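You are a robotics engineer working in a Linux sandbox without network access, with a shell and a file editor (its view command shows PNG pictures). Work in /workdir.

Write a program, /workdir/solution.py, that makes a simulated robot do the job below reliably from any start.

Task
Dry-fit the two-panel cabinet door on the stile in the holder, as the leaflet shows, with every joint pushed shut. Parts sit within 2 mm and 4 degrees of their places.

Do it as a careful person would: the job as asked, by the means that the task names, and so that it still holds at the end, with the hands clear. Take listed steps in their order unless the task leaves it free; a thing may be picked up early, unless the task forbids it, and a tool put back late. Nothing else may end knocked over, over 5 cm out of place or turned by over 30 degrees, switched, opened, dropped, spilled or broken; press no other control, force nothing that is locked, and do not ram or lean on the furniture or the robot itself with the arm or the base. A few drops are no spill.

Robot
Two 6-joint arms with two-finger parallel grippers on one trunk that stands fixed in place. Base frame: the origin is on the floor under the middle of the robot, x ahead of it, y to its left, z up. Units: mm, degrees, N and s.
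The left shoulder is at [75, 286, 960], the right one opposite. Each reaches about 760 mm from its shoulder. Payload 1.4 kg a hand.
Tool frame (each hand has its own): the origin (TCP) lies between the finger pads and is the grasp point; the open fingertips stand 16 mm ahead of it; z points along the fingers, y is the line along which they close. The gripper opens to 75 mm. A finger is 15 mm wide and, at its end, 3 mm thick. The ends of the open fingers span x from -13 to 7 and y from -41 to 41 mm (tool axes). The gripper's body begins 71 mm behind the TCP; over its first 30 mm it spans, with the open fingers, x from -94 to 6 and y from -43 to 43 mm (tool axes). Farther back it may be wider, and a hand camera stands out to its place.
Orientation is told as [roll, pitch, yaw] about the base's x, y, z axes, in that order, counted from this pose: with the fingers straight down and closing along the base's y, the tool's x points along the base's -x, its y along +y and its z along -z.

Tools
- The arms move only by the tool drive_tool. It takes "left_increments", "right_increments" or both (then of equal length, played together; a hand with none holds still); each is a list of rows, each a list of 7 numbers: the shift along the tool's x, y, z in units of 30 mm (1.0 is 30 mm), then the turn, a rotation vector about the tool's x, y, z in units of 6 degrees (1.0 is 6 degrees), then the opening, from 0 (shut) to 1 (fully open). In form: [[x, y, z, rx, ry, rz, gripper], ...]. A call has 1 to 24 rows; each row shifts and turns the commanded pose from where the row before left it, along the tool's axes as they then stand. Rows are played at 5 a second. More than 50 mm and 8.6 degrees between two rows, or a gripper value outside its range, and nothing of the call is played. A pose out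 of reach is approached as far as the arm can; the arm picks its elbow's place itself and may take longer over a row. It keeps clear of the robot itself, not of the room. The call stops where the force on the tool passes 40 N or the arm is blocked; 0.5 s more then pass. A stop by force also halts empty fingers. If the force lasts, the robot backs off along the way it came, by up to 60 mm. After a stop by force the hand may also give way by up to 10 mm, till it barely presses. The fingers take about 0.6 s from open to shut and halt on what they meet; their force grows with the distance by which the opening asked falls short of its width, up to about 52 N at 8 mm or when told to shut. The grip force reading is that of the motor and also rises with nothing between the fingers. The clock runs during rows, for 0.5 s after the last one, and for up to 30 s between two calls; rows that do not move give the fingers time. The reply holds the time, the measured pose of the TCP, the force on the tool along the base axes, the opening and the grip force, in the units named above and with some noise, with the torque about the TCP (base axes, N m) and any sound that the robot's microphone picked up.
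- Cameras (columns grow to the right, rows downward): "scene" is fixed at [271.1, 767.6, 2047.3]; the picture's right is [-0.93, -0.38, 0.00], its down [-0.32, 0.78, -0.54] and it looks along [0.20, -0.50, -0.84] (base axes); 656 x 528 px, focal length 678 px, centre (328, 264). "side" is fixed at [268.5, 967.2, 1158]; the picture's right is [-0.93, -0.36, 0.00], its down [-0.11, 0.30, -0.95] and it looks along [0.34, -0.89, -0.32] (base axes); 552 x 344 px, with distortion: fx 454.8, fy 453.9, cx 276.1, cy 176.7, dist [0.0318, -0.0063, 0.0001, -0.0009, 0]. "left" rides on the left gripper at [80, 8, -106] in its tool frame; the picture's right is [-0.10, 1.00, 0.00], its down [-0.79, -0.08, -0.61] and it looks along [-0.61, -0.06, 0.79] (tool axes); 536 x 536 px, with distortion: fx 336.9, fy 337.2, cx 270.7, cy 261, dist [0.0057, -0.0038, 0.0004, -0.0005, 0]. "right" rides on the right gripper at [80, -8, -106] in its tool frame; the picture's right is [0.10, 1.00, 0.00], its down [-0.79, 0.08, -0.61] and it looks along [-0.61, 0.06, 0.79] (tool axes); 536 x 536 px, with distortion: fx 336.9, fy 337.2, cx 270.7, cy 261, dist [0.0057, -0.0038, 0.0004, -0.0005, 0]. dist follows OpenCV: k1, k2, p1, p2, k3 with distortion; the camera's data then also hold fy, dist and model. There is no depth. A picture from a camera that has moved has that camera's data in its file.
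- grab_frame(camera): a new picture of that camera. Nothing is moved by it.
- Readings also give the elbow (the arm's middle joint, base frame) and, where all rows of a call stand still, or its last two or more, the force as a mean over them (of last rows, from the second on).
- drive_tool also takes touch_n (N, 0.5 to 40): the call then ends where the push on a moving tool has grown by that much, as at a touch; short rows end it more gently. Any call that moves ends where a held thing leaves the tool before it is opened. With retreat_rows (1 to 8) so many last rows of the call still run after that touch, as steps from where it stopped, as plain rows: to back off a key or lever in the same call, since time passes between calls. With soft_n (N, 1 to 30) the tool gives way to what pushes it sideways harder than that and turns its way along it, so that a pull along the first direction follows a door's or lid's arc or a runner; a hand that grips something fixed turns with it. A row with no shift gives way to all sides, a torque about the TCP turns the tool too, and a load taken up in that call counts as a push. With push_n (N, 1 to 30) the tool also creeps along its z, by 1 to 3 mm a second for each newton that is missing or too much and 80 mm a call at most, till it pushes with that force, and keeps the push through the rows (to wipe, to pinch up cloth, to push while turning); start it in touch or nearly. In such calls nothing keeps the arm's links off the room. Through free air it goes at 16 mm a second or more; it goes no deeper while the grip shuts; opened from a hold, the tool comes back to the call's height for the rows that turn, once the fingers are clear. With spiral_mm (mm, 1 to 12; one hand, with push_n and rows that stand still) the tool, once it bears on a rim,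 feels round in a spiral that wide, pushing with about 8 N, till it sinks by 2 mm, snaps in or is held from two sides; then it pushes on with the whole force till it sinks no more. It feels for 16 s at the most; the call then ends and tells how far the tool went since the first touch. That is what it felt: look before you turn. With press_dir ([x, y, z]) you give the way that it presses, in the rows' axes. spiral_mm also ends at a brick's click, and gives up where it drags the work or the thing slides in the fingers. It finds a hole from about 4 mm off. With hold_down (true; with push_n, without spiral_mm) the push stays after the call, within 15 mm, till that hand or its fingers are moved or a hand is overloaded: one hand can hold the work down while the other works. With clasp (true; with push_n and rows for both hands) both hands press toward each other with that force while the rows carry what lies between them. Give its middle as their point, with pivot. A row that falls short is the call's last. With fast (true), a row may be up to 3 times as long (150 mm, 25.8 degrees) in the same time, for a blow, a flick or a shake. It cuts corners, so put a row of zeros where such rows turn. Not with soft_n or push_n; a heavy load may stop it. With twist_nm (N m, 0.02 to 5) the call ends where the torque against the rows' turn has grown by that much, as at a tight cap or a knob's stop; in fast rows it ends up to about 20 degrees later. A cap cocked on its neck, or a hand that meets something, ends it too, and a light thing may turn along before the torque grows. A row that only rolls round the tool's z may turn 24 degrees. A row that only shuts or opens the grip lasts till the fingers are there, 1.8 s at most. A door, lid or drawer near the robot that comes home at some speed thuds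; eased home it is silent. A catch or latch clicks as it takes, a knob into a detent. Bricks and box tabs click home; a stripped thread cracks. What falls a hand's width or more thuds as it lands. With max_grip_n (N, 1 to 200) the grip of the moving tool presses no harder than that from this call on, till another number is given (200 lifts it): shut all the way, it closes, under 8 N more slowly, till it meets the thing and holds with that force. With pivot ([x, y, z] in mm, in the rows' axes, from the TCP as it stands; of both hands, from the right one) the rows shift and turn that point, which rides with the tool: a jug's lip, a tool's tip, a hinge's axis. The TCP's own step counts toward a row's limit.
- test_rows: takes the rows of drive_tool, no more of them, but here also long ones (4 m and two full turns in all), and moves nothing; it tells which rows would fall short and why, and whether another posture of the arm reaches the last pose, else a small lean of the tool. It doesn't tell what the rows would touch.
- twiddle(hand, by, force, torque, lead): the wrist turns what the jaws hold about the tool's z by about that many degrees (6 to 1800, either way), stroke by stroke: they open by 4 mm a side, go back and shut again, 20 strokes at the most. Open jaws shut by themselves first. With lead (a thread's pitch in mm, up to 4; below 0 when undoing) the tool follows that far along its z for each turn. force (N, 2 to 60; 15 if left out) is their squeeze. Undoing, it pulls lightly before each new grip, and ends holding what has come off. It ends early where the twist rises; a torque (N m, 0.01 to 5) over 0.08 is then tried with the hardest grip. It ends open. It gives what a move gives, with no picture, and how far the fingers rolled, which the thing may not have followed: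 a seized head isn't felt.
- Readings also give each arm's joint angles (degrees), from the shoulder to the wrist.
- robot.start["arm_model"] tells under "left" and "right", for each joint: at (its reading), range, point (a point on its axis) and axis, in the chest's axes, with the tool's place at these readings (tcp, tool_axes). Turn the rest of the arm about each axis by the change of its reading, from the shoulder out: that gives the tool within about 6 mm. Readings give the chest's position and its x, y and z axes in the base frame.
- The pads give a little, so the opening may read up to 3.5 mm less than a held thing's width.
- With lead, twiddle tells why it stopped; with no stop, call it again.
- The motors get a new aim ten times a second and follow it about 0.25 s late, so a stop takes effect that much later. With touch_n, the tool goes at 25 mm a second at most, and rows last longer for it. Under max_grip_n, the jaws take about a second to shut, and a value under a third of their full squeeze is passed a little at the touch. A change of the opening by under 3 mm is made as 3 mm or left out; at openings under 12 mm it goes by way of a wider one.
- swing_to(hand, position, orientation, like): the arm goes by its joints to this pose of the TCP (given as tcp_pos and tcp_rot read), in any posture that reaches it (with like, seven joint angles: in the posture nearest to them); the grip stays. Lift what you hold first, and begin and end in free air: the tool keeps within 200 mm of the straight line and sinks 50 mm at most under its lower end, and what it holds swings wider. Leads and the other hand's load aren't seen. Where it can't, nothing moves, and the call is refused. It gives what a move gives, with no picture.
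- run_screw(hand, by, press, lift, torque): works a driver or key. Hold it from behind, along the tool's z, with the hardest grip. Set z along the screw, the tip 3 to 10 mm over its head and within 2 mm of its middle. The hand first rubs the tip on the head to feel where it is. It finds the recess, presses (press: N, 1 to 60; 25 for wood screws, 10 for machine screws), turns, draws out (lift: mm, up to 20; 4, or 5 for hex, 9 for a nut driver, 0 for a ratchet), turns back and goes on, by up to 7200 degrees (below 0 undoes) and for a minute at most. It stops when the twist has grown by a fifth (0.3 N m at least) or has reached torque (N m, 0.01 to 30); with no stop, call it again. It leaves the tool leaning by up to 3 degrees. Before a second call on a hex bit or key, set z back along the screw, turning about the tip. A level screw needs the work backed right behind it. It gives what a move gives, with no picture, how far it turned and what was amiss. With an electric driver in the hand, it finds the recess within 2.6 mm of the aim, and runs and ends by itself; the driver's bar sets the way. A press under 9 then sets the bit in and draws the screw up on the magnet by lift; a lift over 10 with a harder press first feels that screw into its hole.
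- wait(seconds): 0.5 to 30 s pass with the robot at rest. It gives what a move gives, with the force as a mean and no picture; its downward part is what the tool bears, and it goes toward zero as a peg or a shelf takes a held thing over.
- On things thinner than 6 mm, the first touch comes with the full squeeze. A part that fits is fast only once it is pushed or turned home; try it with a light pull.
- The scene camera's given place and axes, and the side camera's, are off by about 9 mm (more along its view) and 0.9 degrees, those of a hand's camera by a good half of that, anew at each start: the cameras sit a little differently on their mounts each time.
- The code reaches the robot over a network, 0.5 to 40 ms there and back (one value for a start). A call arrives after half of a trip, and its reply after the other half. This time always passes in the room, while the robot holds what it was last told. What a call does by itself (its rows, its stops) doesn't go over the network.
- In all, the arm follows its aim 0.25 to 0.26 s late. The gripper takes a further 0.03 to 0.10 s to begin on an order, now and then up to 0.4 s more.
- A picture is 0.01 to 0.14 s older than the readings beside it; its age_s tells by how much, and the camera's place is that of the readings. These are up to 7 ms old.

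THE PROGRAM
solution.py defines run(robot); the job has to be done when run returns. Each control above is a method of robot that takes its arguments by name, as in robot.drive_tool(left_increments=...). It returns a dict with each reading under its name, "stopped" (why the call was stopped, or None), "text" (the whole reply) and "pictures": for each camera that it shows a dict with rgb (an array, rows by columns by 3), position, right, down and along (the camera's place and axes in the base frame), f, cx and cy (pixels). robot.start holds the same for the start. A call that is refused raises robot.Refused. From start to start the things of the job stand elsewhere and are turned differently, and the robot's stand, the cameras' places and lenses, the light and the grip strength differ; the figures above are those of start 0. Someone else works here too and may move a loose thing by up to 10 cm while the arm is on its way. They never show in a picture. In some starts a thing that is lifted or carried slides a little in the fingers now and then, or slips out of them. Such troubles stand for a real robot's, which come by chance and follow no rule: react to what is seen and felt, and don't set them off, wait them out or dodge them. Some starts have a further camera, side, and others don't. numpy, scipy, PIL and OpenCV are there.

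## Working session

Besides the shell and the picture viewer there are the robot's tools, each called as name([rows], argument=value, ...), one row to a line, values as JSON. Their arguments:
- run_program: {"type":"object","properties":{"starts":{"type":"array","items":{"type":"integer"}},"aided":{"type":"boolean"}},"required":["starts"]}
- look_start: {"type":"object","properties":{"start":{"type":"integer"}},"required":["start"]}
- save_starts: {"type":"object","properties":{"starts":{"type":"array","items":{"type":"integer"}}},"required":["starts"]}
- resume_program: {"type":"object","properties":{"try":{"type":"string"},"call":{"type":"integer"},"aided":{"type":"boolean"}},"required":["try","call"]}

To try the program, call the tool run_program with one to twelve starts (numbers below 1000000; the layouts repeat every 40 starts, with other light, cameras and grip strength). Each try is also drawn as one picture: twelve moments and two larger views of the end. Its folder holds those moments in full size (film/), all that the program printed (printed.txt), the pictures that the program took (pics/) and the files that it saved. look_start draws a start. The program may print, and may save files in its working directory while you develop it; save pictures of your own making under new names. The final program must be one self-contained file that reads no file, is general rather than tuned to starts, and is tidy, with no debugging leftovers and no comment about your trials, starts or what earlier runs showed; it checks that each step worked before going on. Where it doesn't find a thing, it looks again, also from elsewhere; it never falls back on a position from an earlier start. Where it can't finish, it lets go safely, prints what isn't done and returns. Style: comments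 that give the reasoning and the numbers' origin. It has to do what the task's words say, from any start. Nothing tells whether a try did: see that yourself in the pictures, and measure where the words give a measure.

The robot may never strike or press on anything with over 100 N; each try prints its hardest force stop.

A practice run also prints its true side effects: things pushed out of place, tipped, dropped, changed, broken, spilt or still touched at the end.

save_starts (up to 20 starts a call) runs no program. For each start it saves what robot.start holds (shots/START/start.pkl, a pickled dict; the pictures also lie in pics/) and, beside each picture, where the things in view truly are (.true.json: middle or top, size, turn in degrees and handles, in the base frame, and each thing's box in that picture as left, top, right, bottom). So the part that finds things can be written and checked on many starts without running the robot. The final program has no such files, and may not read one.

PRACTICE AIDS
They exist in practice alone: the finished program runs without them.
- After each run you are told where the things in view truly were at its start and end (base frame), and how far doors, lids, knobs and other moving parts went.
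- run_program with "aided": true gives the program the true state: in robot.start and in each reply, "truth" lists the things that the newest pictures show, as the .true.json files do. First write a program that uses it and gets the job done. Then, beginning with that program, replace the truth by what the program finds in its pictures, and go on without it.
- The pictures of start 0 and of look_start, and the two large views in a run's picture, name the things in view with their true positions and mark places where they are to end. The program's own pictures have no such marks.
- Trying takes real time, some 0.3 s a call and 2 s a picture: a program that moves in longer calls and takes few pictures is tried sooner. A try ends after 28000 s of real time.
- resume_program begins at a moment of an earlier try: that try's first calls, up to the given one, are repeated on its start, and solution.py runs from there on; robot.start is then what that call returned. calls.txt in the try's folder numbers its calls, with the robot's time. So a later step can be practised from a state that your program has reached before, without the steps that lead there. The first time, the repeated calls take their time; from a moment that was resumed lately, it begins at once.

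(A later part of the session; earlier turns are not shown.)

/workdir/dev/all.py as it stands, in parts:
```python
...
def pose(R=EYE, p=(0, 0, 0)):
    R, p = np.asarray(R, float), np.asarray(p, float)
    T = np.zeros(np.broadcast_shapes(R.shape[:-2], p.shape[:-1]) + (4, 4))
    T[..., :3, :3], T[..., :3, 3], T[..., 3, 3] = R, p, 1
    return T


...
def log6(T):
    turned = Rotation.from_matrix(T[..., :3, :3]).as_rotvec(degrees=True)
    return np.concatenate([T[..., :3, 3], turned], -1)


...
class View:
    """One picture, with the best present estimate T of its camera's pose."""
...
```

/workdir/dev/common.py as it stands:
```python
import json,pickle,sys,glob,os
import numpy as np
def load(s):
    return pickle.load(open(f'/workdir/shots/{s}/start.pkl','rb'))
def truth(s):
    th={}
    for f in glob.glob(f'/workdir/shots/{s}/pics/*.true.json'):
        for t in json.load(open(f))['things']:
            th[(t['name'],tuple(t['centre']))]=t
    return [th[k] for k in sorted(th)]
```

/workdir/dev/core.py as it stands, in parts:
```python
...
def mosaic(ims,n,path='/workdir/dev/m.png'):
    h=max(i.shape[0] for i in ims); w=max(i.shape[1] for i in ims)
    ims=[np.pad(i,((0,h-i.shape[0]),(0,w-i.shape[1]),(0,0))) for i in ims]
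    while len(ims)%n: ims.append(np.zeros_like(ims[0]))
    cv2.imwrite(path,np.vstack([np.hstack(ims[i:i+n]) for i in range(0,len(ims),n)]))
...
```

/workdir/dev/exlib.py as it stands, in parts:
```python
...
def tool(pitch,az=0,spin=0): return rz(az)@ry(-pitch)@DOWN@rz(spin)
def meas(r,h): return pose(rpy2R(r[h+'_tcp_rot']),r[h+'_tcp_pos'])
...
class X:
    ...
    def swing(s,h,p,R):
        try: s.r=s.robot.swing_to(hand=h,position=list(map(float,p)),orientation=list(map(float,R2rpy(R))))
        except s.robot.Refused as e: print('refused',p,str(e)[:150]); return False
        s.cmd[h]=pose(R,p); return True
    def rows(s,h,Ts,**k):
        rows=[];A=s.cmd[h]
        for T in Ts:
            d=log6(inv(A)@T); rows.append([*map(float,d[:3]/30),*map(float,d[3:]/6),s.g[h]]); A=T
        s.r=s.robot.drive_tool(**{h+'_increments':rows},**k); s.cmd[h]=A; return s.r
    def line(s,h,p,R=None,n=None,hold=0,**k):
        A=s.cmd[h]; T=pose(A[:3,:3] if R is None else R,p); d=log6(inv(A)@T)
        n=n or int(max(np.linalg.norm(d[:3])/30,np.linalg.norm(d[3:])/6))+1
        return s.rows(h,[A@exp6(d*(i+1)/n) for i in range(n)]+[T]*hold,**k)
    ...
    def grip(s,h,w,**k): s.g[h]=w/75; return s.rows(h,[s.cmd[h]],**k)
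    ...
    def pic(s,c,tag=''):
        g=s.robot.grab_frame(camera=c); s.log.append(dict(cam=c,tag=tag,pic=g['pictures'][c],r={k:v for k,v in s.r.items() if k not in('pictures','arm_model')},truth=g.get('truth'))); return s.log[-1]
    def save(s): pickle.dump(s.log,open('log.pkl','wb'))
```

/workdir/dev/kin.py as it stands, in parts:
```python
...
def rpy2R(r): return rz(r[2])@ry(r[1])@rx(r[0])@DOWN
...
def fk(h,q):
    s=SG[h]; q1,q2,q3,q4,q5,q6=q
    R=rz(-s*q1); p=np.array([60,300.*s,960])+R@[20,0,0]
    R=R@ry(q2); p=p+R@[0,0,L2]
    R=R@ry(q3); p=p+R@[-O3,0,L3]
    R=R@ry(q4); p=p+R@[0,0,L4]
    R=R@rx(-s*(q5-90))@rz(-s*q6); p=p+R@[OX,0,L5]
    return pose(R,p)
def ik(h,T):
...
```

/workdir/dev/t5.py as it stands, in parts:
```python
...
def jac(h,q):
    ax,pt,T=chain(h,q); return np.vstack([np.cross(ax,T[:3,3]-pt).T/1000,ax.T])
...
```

View /workdir/start0/pics/000_left.png

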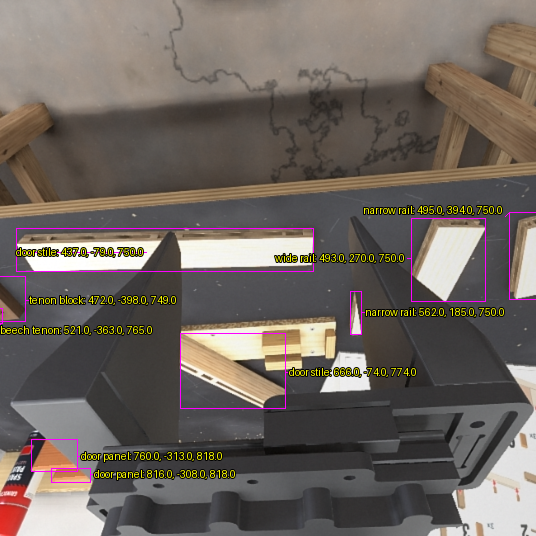

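```bash
cd /workdir/dev; OMP_NUM_THREADS=1 python - <<'E'
from core import *
L=pickle.load(open('../runs/005_start10/log.pkl','rb'))
for i,g in enumerate(L): print(i,g['cam'],g['tag'],g['r']['left_tcp_pos'],g['r']['left_tcp_rot'],g['r']['right_tcp_pos'],g['r']['right_tcp_rot'],g['r']['left_grip_width'],g['r']['right_grip_width'])
print({k:v for k,v in L[0]['pic'].items() if k!='rgb'})
W=[g for g in pickle.load(open('../runs/006_start10/log.pkl','rb')) if g['tag']=='wall']
gam=lambda a:(255*(a/255.)**.6).astype(np.uint8)
mosaic([cv2.resize(gam(W[i]['pic']['rgb'][130:,:,::-1]),None,fx=1.5,fy=1.5) for i in (0,1,3,5)],2)
E
```

```text
0 right  [300.3, 147.0, 984.5] [-0.1, -0.3, -0.1] [560.6, -420.3, 769.5] [-0.2, -45.3, 0.1] 75.1 0.0
1 right  [300.3, 147.0, 984.5] [-0.1, -0.3, -0.1] [642.1, -253.6, 791.0] [0.2, -52.2, 0.1] 75.1 0.0
2 right  [300.3, 147.0, 984.5] [-0.1, -0.3, -0.1] [679.7, -253.4, 794.1] [0.3, -53.0, -0.1] 75.1 0.0
3 left  [351.0, 100.0, 1000.4] [-0.1, -80.1, -59.8] [450.7, -49.6, 997.0] [48.9, -89.6, 10.9] 75.1 75.1
4 right  [351.0, 100.0, 1000.4] [-0.1, -80.1, -59.8] [450.7, -49.6, 997.0] [48.9, -89.6, 10.9] 75.1 75.1
5 scene  [351.0, 100.0, 1000.4] [-0.1, -80.1, -59.8] [450.7, -49.6, 997.0] [48.9, -89.6, 10.9] 75.1 75.1
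6 side  [351.0, 100.0, 1000.4] [-0.1, -80.1, -59.8] [450.7, -49.6, 997.0] [48.9, -89.6, 10.9] 75.1 75.1
{'position': array([ 429. , -427.8,  787.9]), 'right': array([-0.1,  1. , -0.1]), 'down': array([0.1, 0.1, 1. ]), 'along': array([ 1. ,  0.1, -0.1]), 'f': 336.9, 'cx': 270.7, 'cy': 261.0, 'fy': 337.2, 'dist': array([ 0., -0.,  0., -0.,  0.]), 'model': 'radial', 'age_s': 0.122}
```

View /workdir/dev/m.png

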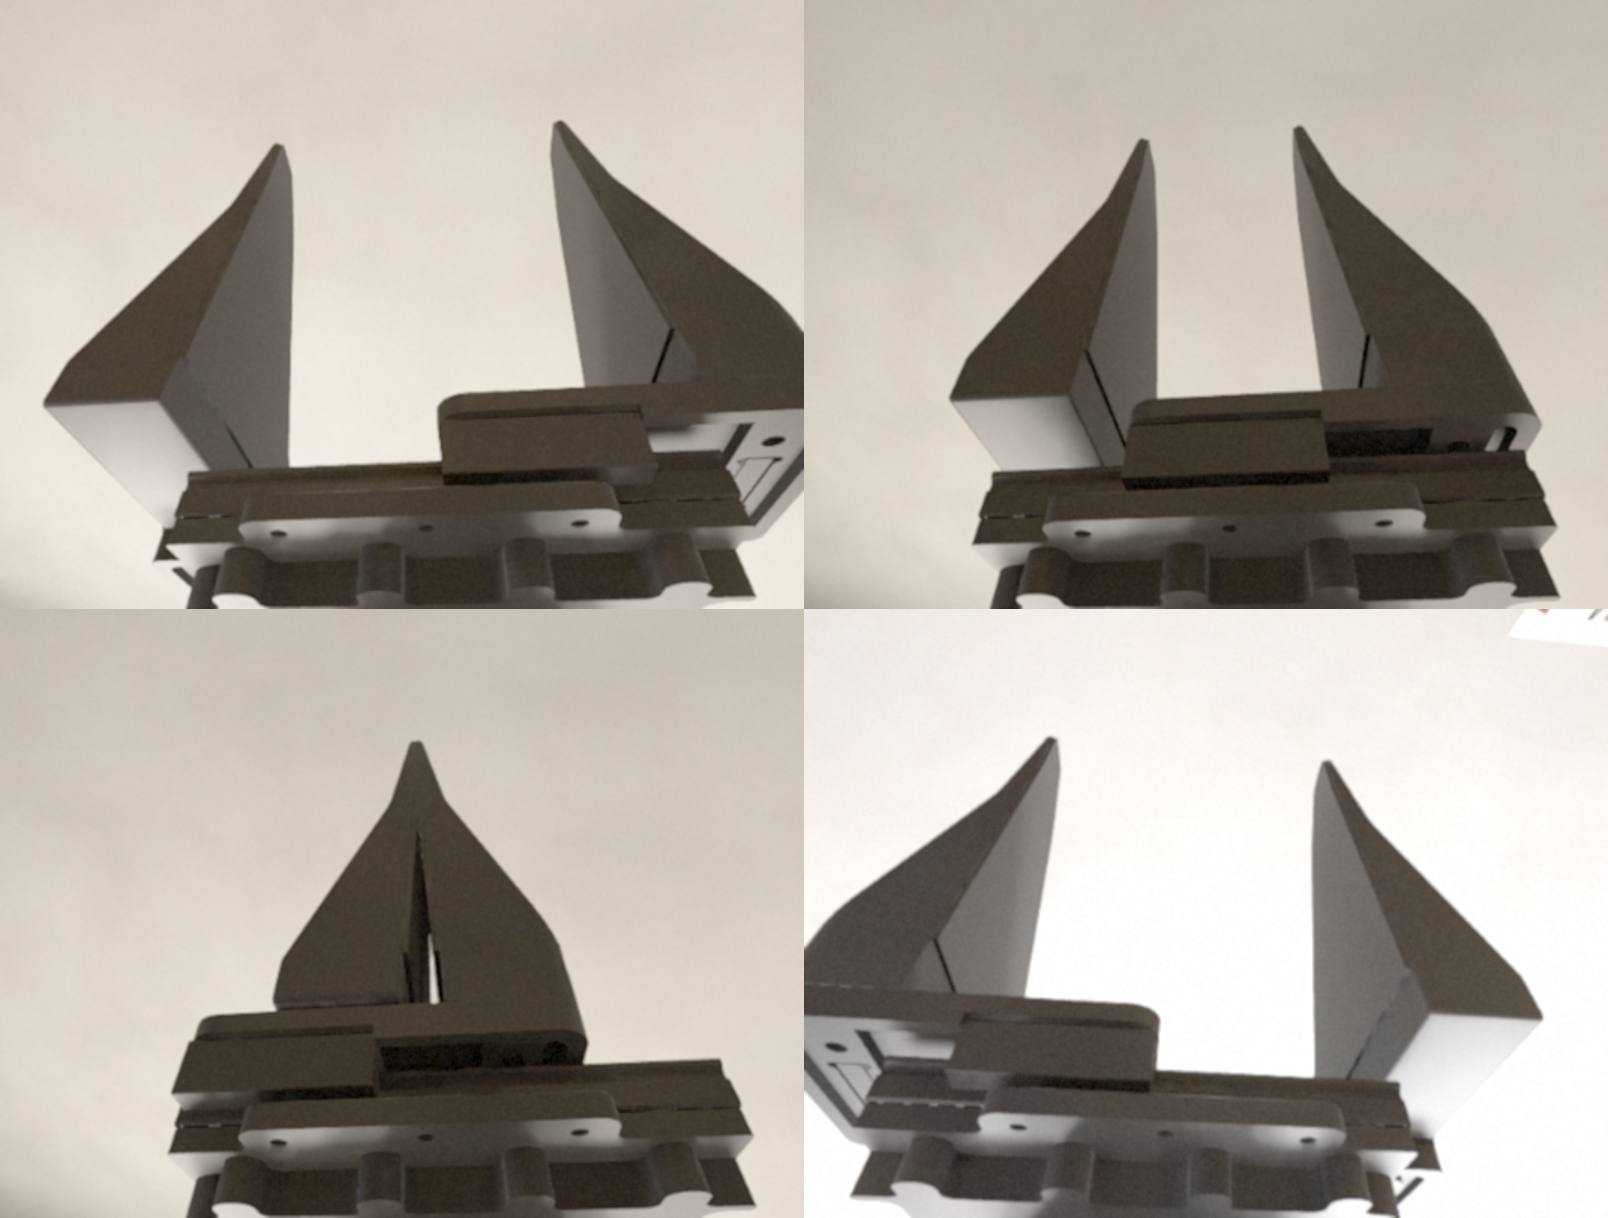

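```bash
cd /workdir/dev; OMP_NUM_THREADS=1 python - <<'E'
from core import *
L=pickle.load(open('../runs/005_start10/log.pkl','rb'))
gam=lambda a:(255*(a/255.)**.55).astype(np.uint8)
mosaic([cv2.resize(gam(L[i]['pic']['rgb'][:,:,::-1]),(800,800)) for i in (3,4)],2)
for h,i in (('left',3),('right',4)): print(L[i]['pic']['position'].tolist(),L[i]['pic']['right'].tolist(),L[i]['r'][h+'_joint angles'])
E
```

```text
[299.3, 205.9, 939.4] [0.8705, 0.4829, 0.0953] [17.0, -20.6, 0.0, 152.1, -28.1, 47.8, -9.1]
[403.2, -145.3, 918.0] [-0.8604, 0.5013, -0.0918] [19.1, 11.2, 0.0, 137.1, -57.8, 49.3, 0.1]
```

View /workdir/dev/m.png

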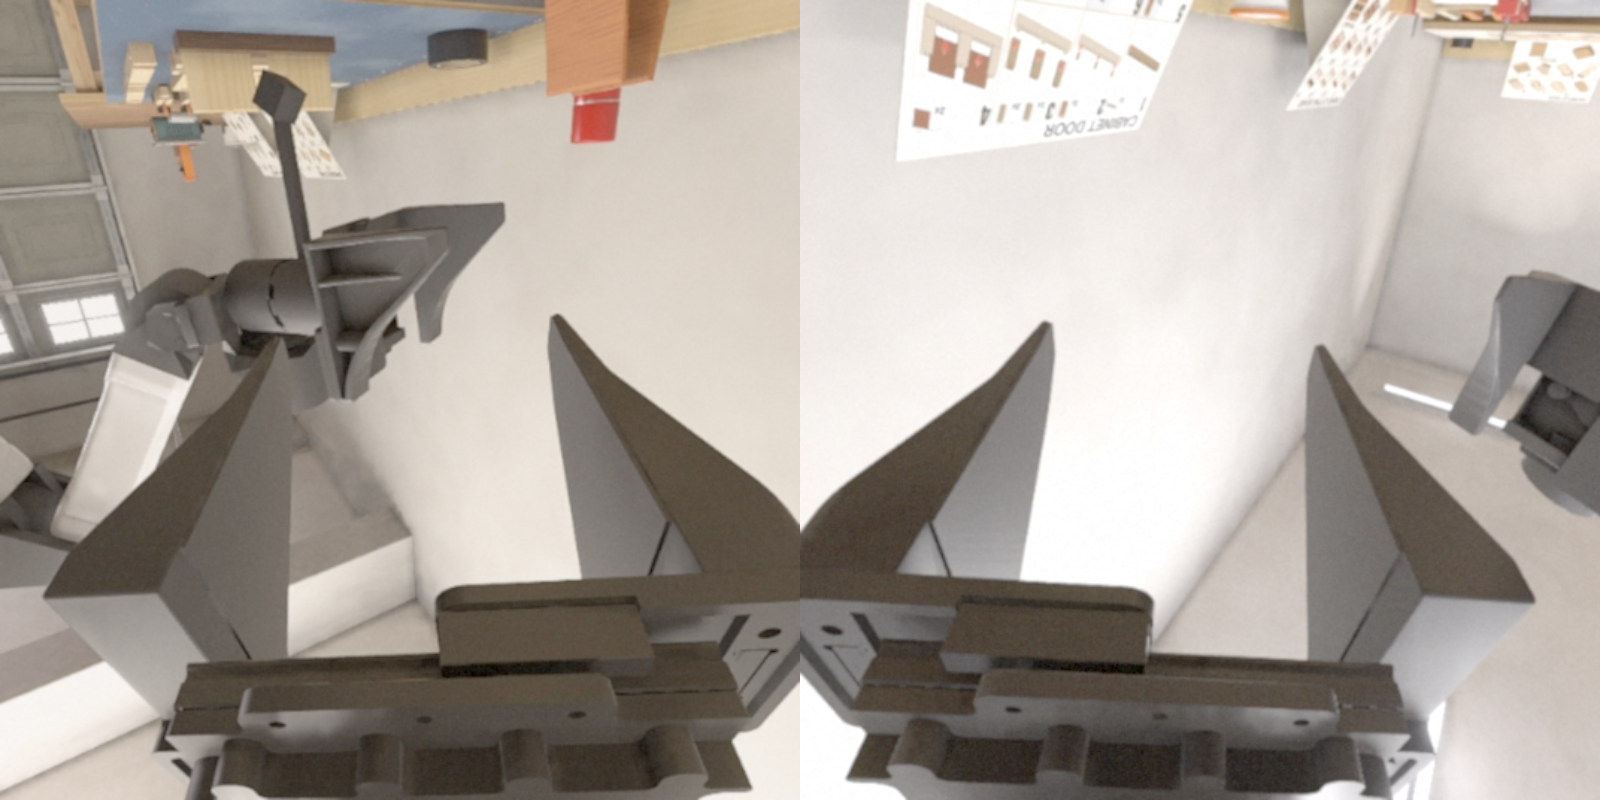

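```bash
cd /workdir/dev; OMP_NUM_THREADS=1 python - <<'E'
from t5 import *
import warnings; warnings.simplefilter('ignore')
e=[]
for s in range(40):
    d=load(s)
    for h in kin.SG: e.append(np.abs(kin.fk(h,np.delete(d[h+'_joint angles'],2))[:3,3]-d[h+'_tcp_pos']).max())
print(max(e))
for run in ('006_start10','006_start36'):
    L=pickle.load(open(f'../runs/{run}/log.pkl','rb'))
    Q=lambda g:kin.ik(g['cam'],pose(kin.rpy2R(g['r'][g['cam']+'_tcp_rot']),g['r'][g['cam']+'_tcp_pos']))[0]
    for h in kin.SG:
        G=[g for g in L if g['cam']==h and g['tag']=='free']
        q=np.array([Q(g) for g in G]); a=np.array([kin.ik(h,g['cmd'])[0] for g in G]); lead=(a-q)[1:]; d=np.sign(np.diff(q,axis=0))
        print(run,h)
        for sg in (1,-1): print('  ',sg,np.array([np.median(lead[d[:,j]==sg,j]) for j in range(6)]),np.array([np.std(lead[d[:,j]==sg,j]) for j in range(6)]))
    for g in [g for g in L if g['tag']=='press'][::2]:
        q=Q(g); F=np.r_[g['r']['left_wrist_force'],g['r']['left_wrist_torque']]; print(kin.ik('left',g['cmd'])[0]-q, -jac('left',q).T@F, F[:3])
E
```

```text
0.6628000511955179
006_start10 left
   1 [0.08 0.33 0.24 0.22 0.11 0.11] [0.2  0.17 0.22 0.37 0.14 0.15]
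   -1 [-0.01 -0.36 -0.31 -0.23 -0.06 -0.11] [0.15 0.14 0.39 0.38 0.15 0.17]
006_start10 right
   1 [0.06 0.27 0.14 0.14 0.05 0.11] [0.15 0.17 0.38 0.43 0.14 0.15]
   -1 [-0.07 -0.35 -0.21 -0.15 -0.17 -0.06] [0.23 0.21 0.52 0.56 0.17 0.29]
[-0.12  0.54  0.5  -0.91  0.17  0.01] [ 0.03  0.36  0.26  0.08 -0.01 -0.02] [0.1 0.  0.8]
[-0.02  0.93  0.12 -0.82  0.15  0.02] [-0.43  1.08  0.51  0.12  0.1  -0.03] [-0.9 -0.7  2.6]
[-0.02  3.04  0.5  -3.31  0.12  0.1 ] [-0.56  4.38  0.55 -0.37  0.02  0.01] [-9.   0.7 12.2]
[-0.21  5.25  0.64 -5.64 -0.38  0.11] [-0.23  7.23  0.96 -0.56 -0.28  0.1 ] [-14.3   2.4  20.1]
[-0.5   7.53  0.64 -7.84 -1.09  0.33] [-0.78 10.48  1.28 -0.79 -0.32  0.14] [-21.4   2.8  29.1]
[ -0.83  10.25   1.06 -10.33  -1.54   0.49] [-0.29  3.42  1.3   0.32 -0.    0.01] [-3.8  0.3  8.2]
[-0.9   9.08  1.09 -9.21 -1.62  0.5 ] [-0.41  1.25  0.46  0.11  0.06 -0.02] [-1.6 -0.5  3. ]
[-0.72  7.22  1.92 -9.38 -1.53  0.51] [-0.3  -0.29  0.1   0.11  0.11 -0.02] [ 1.  -0.8 -0.9]
[ -0.83   6.01   4.02 -10.58  -1.46   0.38] [ 0.3  -0.01 -0.1  -0.05 -0.09  0.04] [-0.2  0.7  0. ]
006_start36 left
   1 [0.03 0.27 0.32 0.23 0.07 0.13] [0.19 0.48 0.53 0.67 0.22 0.18]
   -1 [ 0.02 -0.4  -0.48 -0.11 -0.14 -0.03] [0.25 0.22 0.73 0.66 0.2  0.18]
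006_start36 right
   1 [0.04 0.37 0.29 0.28 0.15 0.15] [0.16 0.34 0.27 0.38 0.16 0.14]
   -1 [-0.02 -0.27 -0.44 -0.12 -0.12 -0.11] [0.16 0.16 0.34 0.29 0.14 0.16]
[ 0.05  0.5  -0.08 -0.18 -0.03  0.06] [-0.21  0.33  0.06 -0.07 -0.   -0.01] [-0.8  0.   0.8]
[-0.    1.59  0.67 -2.01 -0.2   0.04] [ 0.06  2.12  0.88 -0.03 -0.17  0.11] [-1.4  1.   4.6]
[-0.17  3.13  1.   -3.67 -1.18  0.42] [-0.09  4.17  0.7  -0.83 -0.52  0.28] [-7.4  4.2 10.1]
[-0.75  4.76  1.04 -5.03 -2.88  0.81] [-0.91  6.16  2.24 -0.23 -0.44  0.28] [-6.7  2.2 13.5]
[-0.91  6.4   1.33 -7.07 -3.36  1.05] [-1.44  8.37  1.62 -1.37 -0.81  0.45] [-15.4   6.3  19.9]
[-1.46  7.81  1.63 -8.44 -5.14  1.71] [-2.07 10.89  2.86 -1.16 -1.07  0.6 ] [-17.1   6.1  25. ]
[-1.62  6.57  2.1  -7.5  -5.59  1.98] [-2.83  9.7   3.61 -0.26 -0.69  0.5 ] [-11.7   1.3  21.1]
[-1.03  3.45  1.22 -3.14 -3.62  1.6 ] [-1.86  5.53  2.72  0.39 -0.2   0.24] [-4.2 -1.2 11.2]
[-0.36  0.53  0.31  0.3  -1.72  0.5 ] [-0.59  0.62  0.1  -0.09  0.01  0.03] [-1.8 -0.1  1.4]
```

```bash
cd /workdir; cat > solution.py <<'E'
import sys; sys.path.insert(0,'/workdir/dev')
from exlib import *
import warnings; warnings.simplefilter('ignore')
def run(robot):
    x=X(robot); out=[]
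    def go(h,qs,tag,**k):
        x.rows(h,[fk(h,q) for q in qs],**k); out.append(dict(h=h,tag=tag,aim=qs[-1].copy(),q=ik(h,meas(x.r,h))[0],F=x.r[h+'_wrist_force'],t=x.r['clock']))
    x.swing('left',[330,450,1050],tool(30,20)); x.swing('right',[330,-450,1050],tool(30,-20))
    for h,p,R in (('right',[580,-100,900],tool(57)),('left',[450,300,850],tool(0))):
        x.swing(h,p,R); q0=ik(h,x.cmd[h])[0]
        a=0
        for d in [.15]*12+[-.15]*24+[.15]*12:
            a+=d; go(h,[q0+a],'tri')
        for d in [3,0,0,0,-3,0,0,0,-3,0,3,0]:
            a+=d; go(h,[q0+a-d*(1-i/4) for i in range(1,5)],'big')
        x.swing(h,[330,450*SG[h],1050],tool(30,20*SG[h]))
    pickle.dump(out,open('out.pkl','wb'))
    # side views of the right gripper
    x.swing('left',[380,150,1080],tool(60,-35)); x.swing('right',[600,-120,1120],tool(90,35)); 
    C=x.cmd['right'].copy()
    for sp in (-110,-90,-45,0,45,90):
        x.line('right',C[:3,3]+C[:3,:3]@(rz(sp)@[44,0,0]-[44,0,0]),C[:3,:3]@rz(sp),n=24); x.pic('left',str(sp))
    x.save()
E
```

```text
(no output)
```

run_program(starts=[10])

```text
start 10: the program ran to its end; ended at 145 s after 140 calls; force stops 0; side effects: none; picture: runs/007_start10/film.png
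truly, at the start (base frame, mm): door stile middle [462.0, 114.0, 750.0], turned -91.0 degrees; narrow rail middle [471.0, 339.0, 750.0], turned -84.0 degrees; wide rail middle [487.0, 417.0, 750.0], turned -94.0 degrees; narrow rail middle [552.0, 557.0, 750.0], turned -112.0 degrees; beech tenon middle [418.0, -165.0, 765.0], turned -112.0 degrees; beech tenon middle [393.0, -226.0, 765.0], turned -112.0 degrees; beech tenon middle [465.0, -184.0, 765.0], turned -112.0 degrees; beech tenon middle [440.0, -245.0, 765.0], turned -112.0 degrees; beech tenon middle [511.0, -203.0, 765.0], turned -112.0 degrees; beech tenon middle [486.0, -264.0, 765.0], turned -112.0 degrees; door panel middle [675.0, -217.0, 818.0], turned -88.0 degrees; door panel middle [731.0, -216.0, 818.0], turned -88.0 degrees; door stile middle [343.0, 134.0, 762.0], turned -91.0 degrees; tenon block middle [452.0, -215.0, 749.0], turned -112.0 degrees
truly, at the end (base frame, mm): door stile middle [462.0, 114.0, 750.0], turned -91.0 degrees; narrow rail middle [471.0, 339.0, 750.0], turned -84.0 degrees; wide rail middle [487.0, 417.0, 750.0], turned -94.0 degrees; narrow rail middle [552.0, 557.0, 750.0], turned -112.0 degrees; beech tenon middle [418.0, -165.0, 765.0], turned -112.0 degrees; beech tenon middle [393.0, -226.0, 765.0], turned -112.0 degrees; beech tenon middle [465.0, -184.0, 765.0], turned -112.0 degrees; beech tenon middle [440.0, -245.0, 765.0], turned -112.0 degrees; beech tenon middle [511.0, -203.0, 765.0], turned -112.0 degrees; beech tenon middle [486.0, -264.0, 765.0], turned -112.0 degrees; door panel middle [675.0, -217.0, 818.0], turned -88.0 degrees; door panel middle [731.0, -216.0, 818.0], turned -88.0 degrees; door stile middle [343.0, 134.0, 762.0], turned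 -91.0 degrees; panel stand middle [706.0, -216.0, 753.0], turned -88.0 degrees; tenon block middle [452.0, -215.0, 749.0], turned -112.0 degrees
```

```bash
cd /workdir/dev; OMP_NUM_THREADS=1 python - <<'E'
from t5 import *
O=pickle.load(open('../runs/007_start10/out.pkl','rb'))
for h in ('right','left'):
    G=[g for g in O if g['h']==h]; q0=G[0]['aim']-.15; print(h,q0)
    for i,g in enumerate(G):
        if g['tag']=='big' or (i%2 and (h=='right' or i<26)): print(g['tag'],'%.2f'%(g['aim']-q0)[0],g['aim']-g['q'],g['F'])
L=pickle.load(open('../runs/007_start10/log.pkl','rb'))
gam=lambda a:(255*(a/255.)**.55).astype(np.uint8)
mosaic([gam(g['pic']['rgb'][:,:,::-1]) for g in L],3)
E
```

```text
right [ 26.3   33.17  96.48  -3.73 111.81  15.06]
tri 0.30 [ 0.05  0.39  0.23 -0.33  0.13  0.27] [-1.7, -1.1, 0.2]
tri 0.60 [ 0.13  0.57 -0.13 -0.04  0.05  0.1 ] [-0.5, -0.3, 1.1]
tri 0.90 [ 0.13  0.41  0.   -0.37  0.23  0.34] [-2.9, -0.9, 0.6]
tri 1.20 [-0.01  0.19 -0.11  0.11 -0.06  0.12] [-1.8, -1.8, -0.6]
tri 1.50 [ 0.08  0.36 -0.28  0.21  0.18  0.31] [-1.7, -2.1, 0.9]
tri 1.80 [ 0.18  0.38 -0.28  0.46 -0.04  0.26] [-4.1, -2.0, 0.7]
tri 1.50 [ 0.05  0.09 -0.26 -0.17 -0.01  0.13] [1.0, 0.4, 1.3]
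tri 1.20 [-0.13 -0.26 -0.49  0.19 -0.27 -0.22] [-0.4, 0.7, -0.4]
tri 0.90 [-0.25 -0.21 -0.4   0.32 -0.12  0.06] [0.5, 1.4, -2.0]
tri 0.60 [-0.26 -0.38  0.    0.01 -0.3  -0.07] [-4.2, -2.3, 0.3]
tri 0.30 [-0.22 -0.33 -0.03  0.17 -0.34 -0.23] [4.9, 3.2, -1.0]
tri 0.00 [-0.25 -0.46  0.04 -0.59 -0.39 -0.46] [0.1, 0.2, -1.3]
tri -0.30 [-0.   -0.39 -0.06 -0.32  0.15 -0.15] [-0.4, 0.2, -0.9]
tri -0.60 [-0.2  -0.26 -0.07  0.25 -0.04 -0.12] [3.2, 1.8, -1.1]
tri -0.90 [-0.18 -0.51 -0.07  0.07 -0.23 -0.22] [1.1, 0.9, -0.4]
tri -1.20 [-0.19 -0.62  0.27 -0.13 -0.4  -0.38] [0.7, 0.1, -1.5]
tri -1.50 [-0.13 -0.77  0.19 -0.34 -0.14 -0.07] [-1.2, 1.8, -0.6]
tri -1.80 [-0.2  -0.39 -0.1   0.04 -0.31 -0.22] [1.5, 0.9, -1.0]
tri -1.50 [ 0.09 -0.06 -0.25  0.4  -0.08  0.09] [2.3, 2.2, -2.2]
tri -1.20 [ 0.21  0.16 -0.19  0.5   0.36  0.19] [-0.2, -0.7, 1.3]
tri -0.90 [ 0.34  0.22  0.22 -0.01 -0.01  0.1 ] [-2.9, -1.5, -2.0]
tri -0.60 [ 0.24  0.33 -0.23  0.23  0.28  0.17] [-4.6, -2.1, -1.2]
tri -0.30 [ 0.11  0.41 -0.28  0.55  0.18  0.19] [0.2, -0.5, -0.2]
tri 0.00 [ 0.08  0.26  0.1  -0.26 -0.04  0.03] [-1.1, -0.4, 0.4]
big 3.00 [0.25 0.45 0.02 0.1  0.35 0.25] [-4.4, -2.3, 0.3]
big 3.00 [ 0.23  0.49 -0.05  0.21  0.23  0.19] [-0.2, -0.3, -0.2]
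big 3.00 [ 0.22  0.48 -0.04  0.19  0.22  0.18] [-0.3, -1.1, 0.9]
big 3.00 [ 0.24  0.49 -0.09  0.28  0.31  0.27] [-0.2, -0.7, 0.7]
big 0.00 [-0.12 -0.78  0.09 -0.06 -0.29 -0.13] [3.5, 1.9, -2.3]
big 0.00 [-0.15 -0.79  0.08 -0.05 -0.32 -0.14] [-0.3, 0.8, -0.1]
big 0.00 [-0.14 -0.8   0.12 -0.08 -0.31 -0.14] [-0.9, 1.1, -0.7]
big 0.00 [-0.14 -0.8   0.12 -0.08 -0.31 -0.14] [-0.7, 0.3, -0.6]
big -3.00 [-0.27 -0.53 -0.23  0.25 -0.44 -0.26] [-1.0, 1.2, -2.0]
big -3.00 [-0.29 -0.55 -0.23  0.26 -0.45 -0.27] [0.7, 1.4, 0.1]
big 0.00 [-0.07  0.14  0.08  0.4  -0.18  0.09] [-0.1, 0.1, 1.1]
big 0.00 [-0.06  0.16  0.07  0.39 -0.17  0.09] [-0.6, -0.3, 0.7]
left [ 0.   40.59 79.36 60.06 90.    0.  ]
tri 0.30 [ 0.16 -0.03 -0.15  0.08  0.3   0.26] [0.6, -0.2, -0.3]
tri 0.60 [ 0.08  0.12 -0.28  0.16  0.11  0.18] [-0.6, 0.3, 0.1]
tri 0.90 [ 0.05  0.1  -0.07  0.16  0.04  0.05] [-8.4, 0.6, 0.1]
tri 1.20 [-0.04  0.44 -0.44  0.37 -0.13 -0.13] [4.1, 1.1, 0.5]
tri 1.50 [ 0.27  0.4  -0.74  0.61  0.3   0.18] [-6.2, -0.5, 0.7]
tri 1.80 [0.45 0.13 0.12 0.11 0.24 0.25] [-8.0, -0.6, 0.5]
tri 1.50 [ 0.11 -0.2   0.24 -0.18 -0.08  0.01] [1.6, -1.0, -0.9]
tri 1.20 [-0.04 -0.46  0.25 -0.12 -0.11 -0.14] [-1.7, -1.4, 1.0]
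tri 0.90 [-0.36 -0.56  0.25 -0.33 -0.32 -0.45] [1.5, -0.6, -0.5]
tri 0.60 [-0.25 -0.19 -0.18  0.16 -0.17 -0.35] [8.5, -1.1, -0.2]
tri 0.30 [-0.25 -0.38  0.34 -0.36 -0.09 -0.35] [-2.2, 0.1, -1.3]
tri -0.00 [-0.08 -0.42  0.33 -0.21  0.   -0.28] [2.2, 0.5, 0.7]
tri -0.30 [-0.18 -0.45 -0.05 -0.11 -0.2  -0.38] [0.9, -0.6, -0.5]
big 3.00 [0.12 0.16 0.24 0.24 0.01 0.15] [1.5, 1.6, 1.4]
big 3.00 [0.15 0.17 0.25 0.22 0.01 0.17] [-0.5, 1.2, 0.4]
big 3.00 [0.13 0.19 0.21 0.24 0.01 0.16] [-0.4, 0.2, 0.5]
big 3.00 [0.13 0.19 0.21 0.24 0.01 0.16] [-0.9, 0.5, 0.8]
big 0.00 [-0.02 -0.56  0.35 -0.29 -0.    0.18] [-0.3, -0.3, -1.6]
big 0.00 [-0.03 -0.65  0.45 -0.41 -0.    0.17] [0.1, -0.2, -0.4]
big 0.00 [-0.03 -0.56  0.35 -0.29 -0.    0.17] [1.1, 0.1, -0.5]
big 0.00 [-0.02 -0.56  0.35 -0.29 -0.    0.18] [0.2, -0.1, -1.3]
big -3.00 [-0.16 -0.44  0.25 -0.53 -0.29 -0.19] [5.1, -0.6, -0.1]
big -3.00 [-0.19 -0.43  0.18 -0.47 -0.29 -0.21] [0.4, -0.3, -0.9]
big 0.00 [ 0.08  0.77 -0.39  0.42  0.3   0.28] [-0.3, 0.4, 0.7]
big 0.00 [ 0.08  0.75 -0.34  0.39  0.3   0.28] [0.7, 0.1, 0.5]
```

View /workdir/dev/m.png

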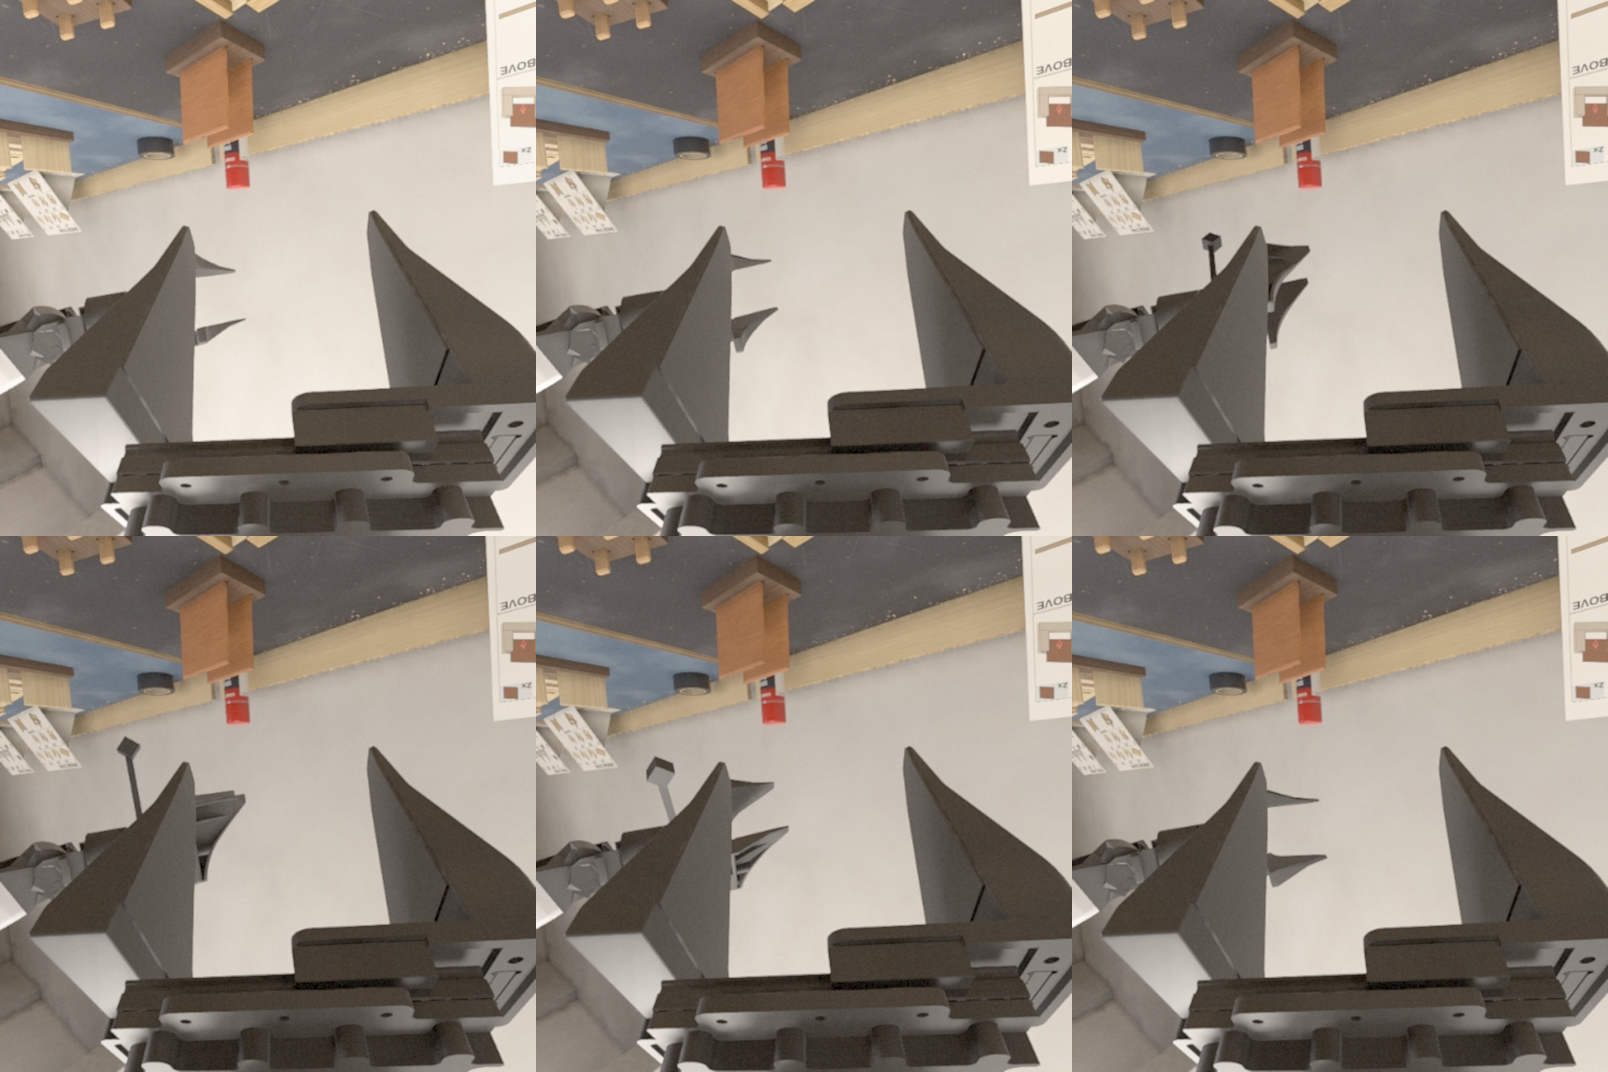

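```bash
cd /workdir/dev; OMP_NUM_THREADS=1 python - <<'E'
from t5 import *
O=pickle.load(open('../runs/007_start10/out.pkl','rb'))
for h in ('right',):
    G=[g for g in O if g['h']==h]
    for a,g in list(zip(G,G[1:]))[:30]:
        print('%.2f'%(g['aim']-a['aim'])[0],g['q']-a['q'],kin.fk(h,g['q'])[:3,3]-kin.fk(h,g['aim'])[:3,3],g['t'])
E
grep -v '^$' ../runs/007_start10/calls.txt | sed -n '5,7p' | cut -c1-400
```

```text
0.15 [-0.08 -0.01 -0.1   0.84 -0.17 -0.05] [0.6  0.   4.22] 5.2
0.15 [ 0.18 -0.02  0.54 -0.39  0.03  0.09] [0.37 0.48 4.65] 5.9
0.15 [0.04 0.15 0.12 0.4  0.35 0.38] [ 0.36 -1.14  4.28] 6.6
0.15 [ 0.21  0.03  0.26 -0.02  0.18 -0.  ] [ 0.26 -0.74  5.09] 7.3
0.15 [ 0.09  0.42 -0.09  0.65 -0.06  0.06] [-0.23 -1.02  2.68] 8.1
0.15 [ 0.08  0.08  0.25 -0.34 -0.05  0.1 ] [ 0.89 -0.59  3.86] 8.8
0.15 [0.35 0.44 0.17 0.16 0.64 0.43] [ 0.02 -0.14  1.33] 9.5
0.15 [ 0.09 -0.07  0.45 -0.15 -0.01  0.19] [-0.13 -0.38  2.08] 10.3
0.15 [ 0.12  0.2   0.01  0.36  0.07 -0.08] [-0.07 -0.6   1.92] 11.0
0.15 [ 0.09  0.08  0.29 -0.32  0.15  0.13] [ 0.9  -0.71  2.84] 11.7
0.15 [0.11 0.2  0.01 0.37 0.38 0.22] [ 1.18 -1.61  2.85] 12.6
-0.15 [ 0.02  0.09 -0.31  0.32 -0.05  0.17] [-0.3  -0.61  0.54] 13.3
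-0.15 [-0.2  -0.1  -0.01  0.   -0.28 -0.34] [-1.37 -1.4  -1.28] 14.0
-0.15 [-0.04  0.    0.02 -0.49 -0.08 -0.01] [-1.73 -0.58 -2.82] 14.7
-0.15 [-0.08  0.04 -0.08 -0.17  0.04  0.06] [-2.38 -0.54 -4.87] 15.5
-0.15 [-0.07 -0.13 -0.17  0.07 -0.03 -0.01] [-3.11 -0.29 -5.44] 16.2
-0.15 [-0.11 -0.22 -0.22 -0.5  -0.41 -0.58] [-2.03  1.18 -3.62] 16.9
-0.15 [-0.22 -0.17 -0.07  0.21 -0.11 -0.03] [-3.04 -0.14 -4.91] 17.6
-0.15 [-0.06  0.04 -0.63 -0.2  -0.01 -0.14] [-1.14  1.36 -3.32] 18.4
-0.15 [-0.25 -0.15  0.11 -0.14 -0.22 -0.04] [-2.03  0.18 -5.15] 19.1
-0.15 [-0.09 -0.21 -0.37 -0.33 -0.04 -0.1 ] [-0.6   1.2  -2.58] 19.8
-0.15 [-0.06 -0.04  0.02  0.15  0.04 -0.04] [-2.45  0.74 -5.44] 20.6
-0.15 [-0.21 -0.12 -0.39  0.31 -0.29 -0.02] [-2.5  0.6 -5.5] 21.3
-0.15 [-0.1  -0.16 -0.06 -0.47 -0.07 -0.15] [-2.13  1.07 -5.08] 22.0
-0.15 [-0.45 -0.21 -0.15 -0.09 -0.78 -0.46] [-1.55 -0.14 -5.07] 22.8
-0.15 [-0.02 -0.28  0.09 -0.6  -0.04 -0.25] [-1.65  0.85 -4.17] 23.5
-0.15 [-0.09 -0.16 -0.37 -0.27 -0.06 -0.08] [-0.54  1.87 -2.19] 24.2
-0.15 [-0.1  -0.04 -0.24  0.39 -0.01 -0.01] [-1.72  1.5  -4.12] 24.9
-0.15 [-0.22 -0.01 -0.06 -0.51 -0.1  -0.18] [-0.98  0.94 -4.97] 25.7
-0.15 [-0.18 -0.01 -0.61  0.47 -0.14 -0.1 ] [-0.63  0.79 -4.92] 26.4
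5 5.2 s drive_tool
6 5.9 s drive_tool
7 6.6 s drive_tool
```

```bash
cd /workdir/dev; OMP_NUM_THREADS=1 python - <<'E'
from t5 import *
np.set_printoptions(precision=3)
L=pickle.load(open('../runs/006_start10/log.pkl','rb'))
for h in kin.SG:
    G=[g for g in L if g['cam']==h and g['tag'] in('free','small')]
    Tj=np.array([kin.fk(h,np.delete(g['r'][h+'_joint angles'],2)) for g in G]); Tt=np.array([pose(kin.rpy2R(g['r'][h+'_tcp_rot']),g['r'][h+'_tcp_pos']) for g in G]); Tc=np.array([View(g['pic']).T for g in G])
    for n,A in (('j-t',log6(inv(Tj)@Tt)),('t-c',log6(inv(Tt)@Tc)),('j-c',log6(inv(Tj)@Tc))): print(h,n,np.median(A,0),np.median(abs(A-np.median(A,0)),0)*1.48)
print(G[3]['r']['text'])
E
```

```text
left j-t [-0.01   0.036  0.138  0.009  0.004  0.   ] [0.272 0.285 0.168 0.036 0.045 0.05 ]
left t-c [  79.364    7.774 -105.378  -28.409  -31.439   91.798] [0.372 0.459 0.183 0.087 0.076 0.032]
left j-c [  79.382    7.871 -105.276  -28.391  -31.428   91.808] [0.329 0.398 0.279 0.095 0.087 0.044]
right j-t [-0.032 -0.05   0.152 -0.009 -0.005  0.002] [0.268 0.259 0.213 0.062 0.045 0.046]
right t-c [  79.445   -7.598 -106.293  -30.492  -27.731   81.153] [0.368 0.217 0.184 0.064 0.086 0.054]
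right j-c [  79.479   -7.618 -106.146  -30.498  -27.738   81.145] [0.343 0.236 0.28  0.072 0.081 0.046]
clock: 103.8
left_tcp_pos: [330.4, 449.5, 1049.1]
left_tcp_rot: [0.1, -29.7, 19.7]
left_wrist_force: [0.4, 0.2, -0.4]
left_wrist_torque: [0.01, 0.02, -0.03]
left_grip_width: 75.1
left_grip_force: 0.0
left_joint angles: [-30.4, -7.9, 0.0, 98.2, 60.4, 84.8, -9.3]
left_elbow: [46.0, 291.9, 1222.0]
right_tcp_pos: [474.2, 75.8, 888.0]
right_tcp_rot: [10.1, -34.2, 24.3]
right_wrist_force: [5.8, 5.4, 1.0]
right_wrist_torque: [-0.04, 0.08, -0.08]
right_grip_width: 75.1
right_grip_force: 0.0
right_joint angles: [41.0, 44.6, 0.0, 68.1, 31.8, 89.4, 13.7]
right_elbow: [215.0, -165.3, 1147.9]
chest position: [0.0, -0.1, 960.0]
chest axes: [[1.0, 0.0, 0.0], [0.0, 1.0, 0.0], [0.0, 0.0, 1.0]]
```

```bash
cd /workdir; cat > solution.py <<'E'
import sys; sys.path.insert(0,'/workdir/dev')
from exlib import *
import warnings; warnings.simplefilter('ignore')
def run(robot):
    x=X(robot); out=[]
    x.swing('left',[330,450,1050],tool(30,20)); x.swing('right',[330,-450,1050],tool(30,-20))
    x.swing('right',[600,90,1020],tool(90,80)); 
    x.swing('left',[450,0,1110],tool(78,0)); x.grip('left',75)
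    C=x.cmd['right'].copy()
    for sp,w in ((-90,75),(-45,75),(0,75),(45,75),(90,75),(90,0),(0,0),(-90,0)):
        x.line('right',C[:3,3]+C[:3,:3]@(rz(sp)@[44,0,0]-[44,0,0]),C[:3,:3]@rz(sp),n=24); x.grip('right',w); x.pic('left',str(sp))
    x.save()
E
```

```text
(no output)
```

run_program(starts=[10])

```text
start 10: the program ran to its end; ended at 55 s after 29 calls; force stops 0; side effects: none; picture: runs/008_start10/film.png
truly, at the start (base frame, mm): door stile middle [462.0, 114.0, 750.0], turned -91.0 degrees; narrow rail middle [471.0, 339.0, 750.0], turned -84.0 degrees; wide rail middle [487.0, 417.0, 750.0], turned -94.0 degrees; narrow rail middle [552.0, 557.0, 750.0], turned -112.0 degrees; beech tenon middle [418.0, -165.0, 765.0], turned -112.0 degrees; beech tenon middle [393.0, -226.0, 765.0], turned -112.0 degrees; beech tenon middle [465.0, -184.0, 765.0], turned -112.0 degrees; beech tenon middle [440.0, -245.0, 765.0], turned -112.0 degrees; beech tenon middle [511.0, -203.0, 765.0], turned -112.0 degrees; beech tenon middle [486.0, -264.0, 765.0], turned -112.0 degrees; door panel middle [675.0, -217.0, 818.0], turned -88.0 degrees; door panel middle [731.0, -216.0, 818.0], turned -88.0 degrees; door stile middle [343.0, 134.0, 762.0], turned -91.0 degrees; tenon block middle [452.0, -215.0, 749.0], turned -112.0 degrees
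truly, at the end (base frame, mm): door stile middle [462.0, 114.0, 750.0], turned -91.0 degrees; narrow rail middle [471.0, 339.0, 750.0], turned -84.0 degrees; wide rail middle [487.0, 417.0, 750.0], turned -94.0 degrees; narrow rail middle [552.0, 557.0, 750.0], turned -112.0 degrees; beech tenon middle [418.0, -165.0, 765.0], turned -112.0 degrees; beech tenon middle [393.0, -226.0, 765.0], turned -112.0 degrees; beech tenon middle [465.0, -184.0, 765.0], turned -112.0 degrees; beech tenon middle [440.0, -245.0, 765.0], turned -112.0 degrees; beech tenon middle [511.0, -203.0, 765.0], turned -112.0 degrees; beech tenon middle [486.0, -264.0, 765.0], turned -112.0 degrees; door panel middle [675.0, -217.0, 818.0], turned -88.0 degrees; door panel middle [731.0, -216.0, 818.0], turned -88.0 degrees; door stile middle [343.0, 134.0, 762.0], turned -91.0 degrees; tenon block middle [452.0, -215.0, 749.0], turned -112.0 degrees; panel stand middle [706.0, -216.0, 753.0], turned -88.0 degrees; leaflet middle [904.0, 380.0, 873.0], turned -92.0 degrees
```

```bash
cd /workdir/dev; OMP_NUM_THREADS=1 python - <<'E'
from t5 import *
L=pickle.load(open('../runs/008_start10/log.pkl','rb'))
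gam=lambda a:(255*(a/255.)**.55).astype(np.uint8)
mosaic([cv2.resize(gam(g['pic']['rgb'][:300,:,::-1]),None,fx=1.4,fy=1.4) for g in L],2)
E
```

```text
(no output)
```

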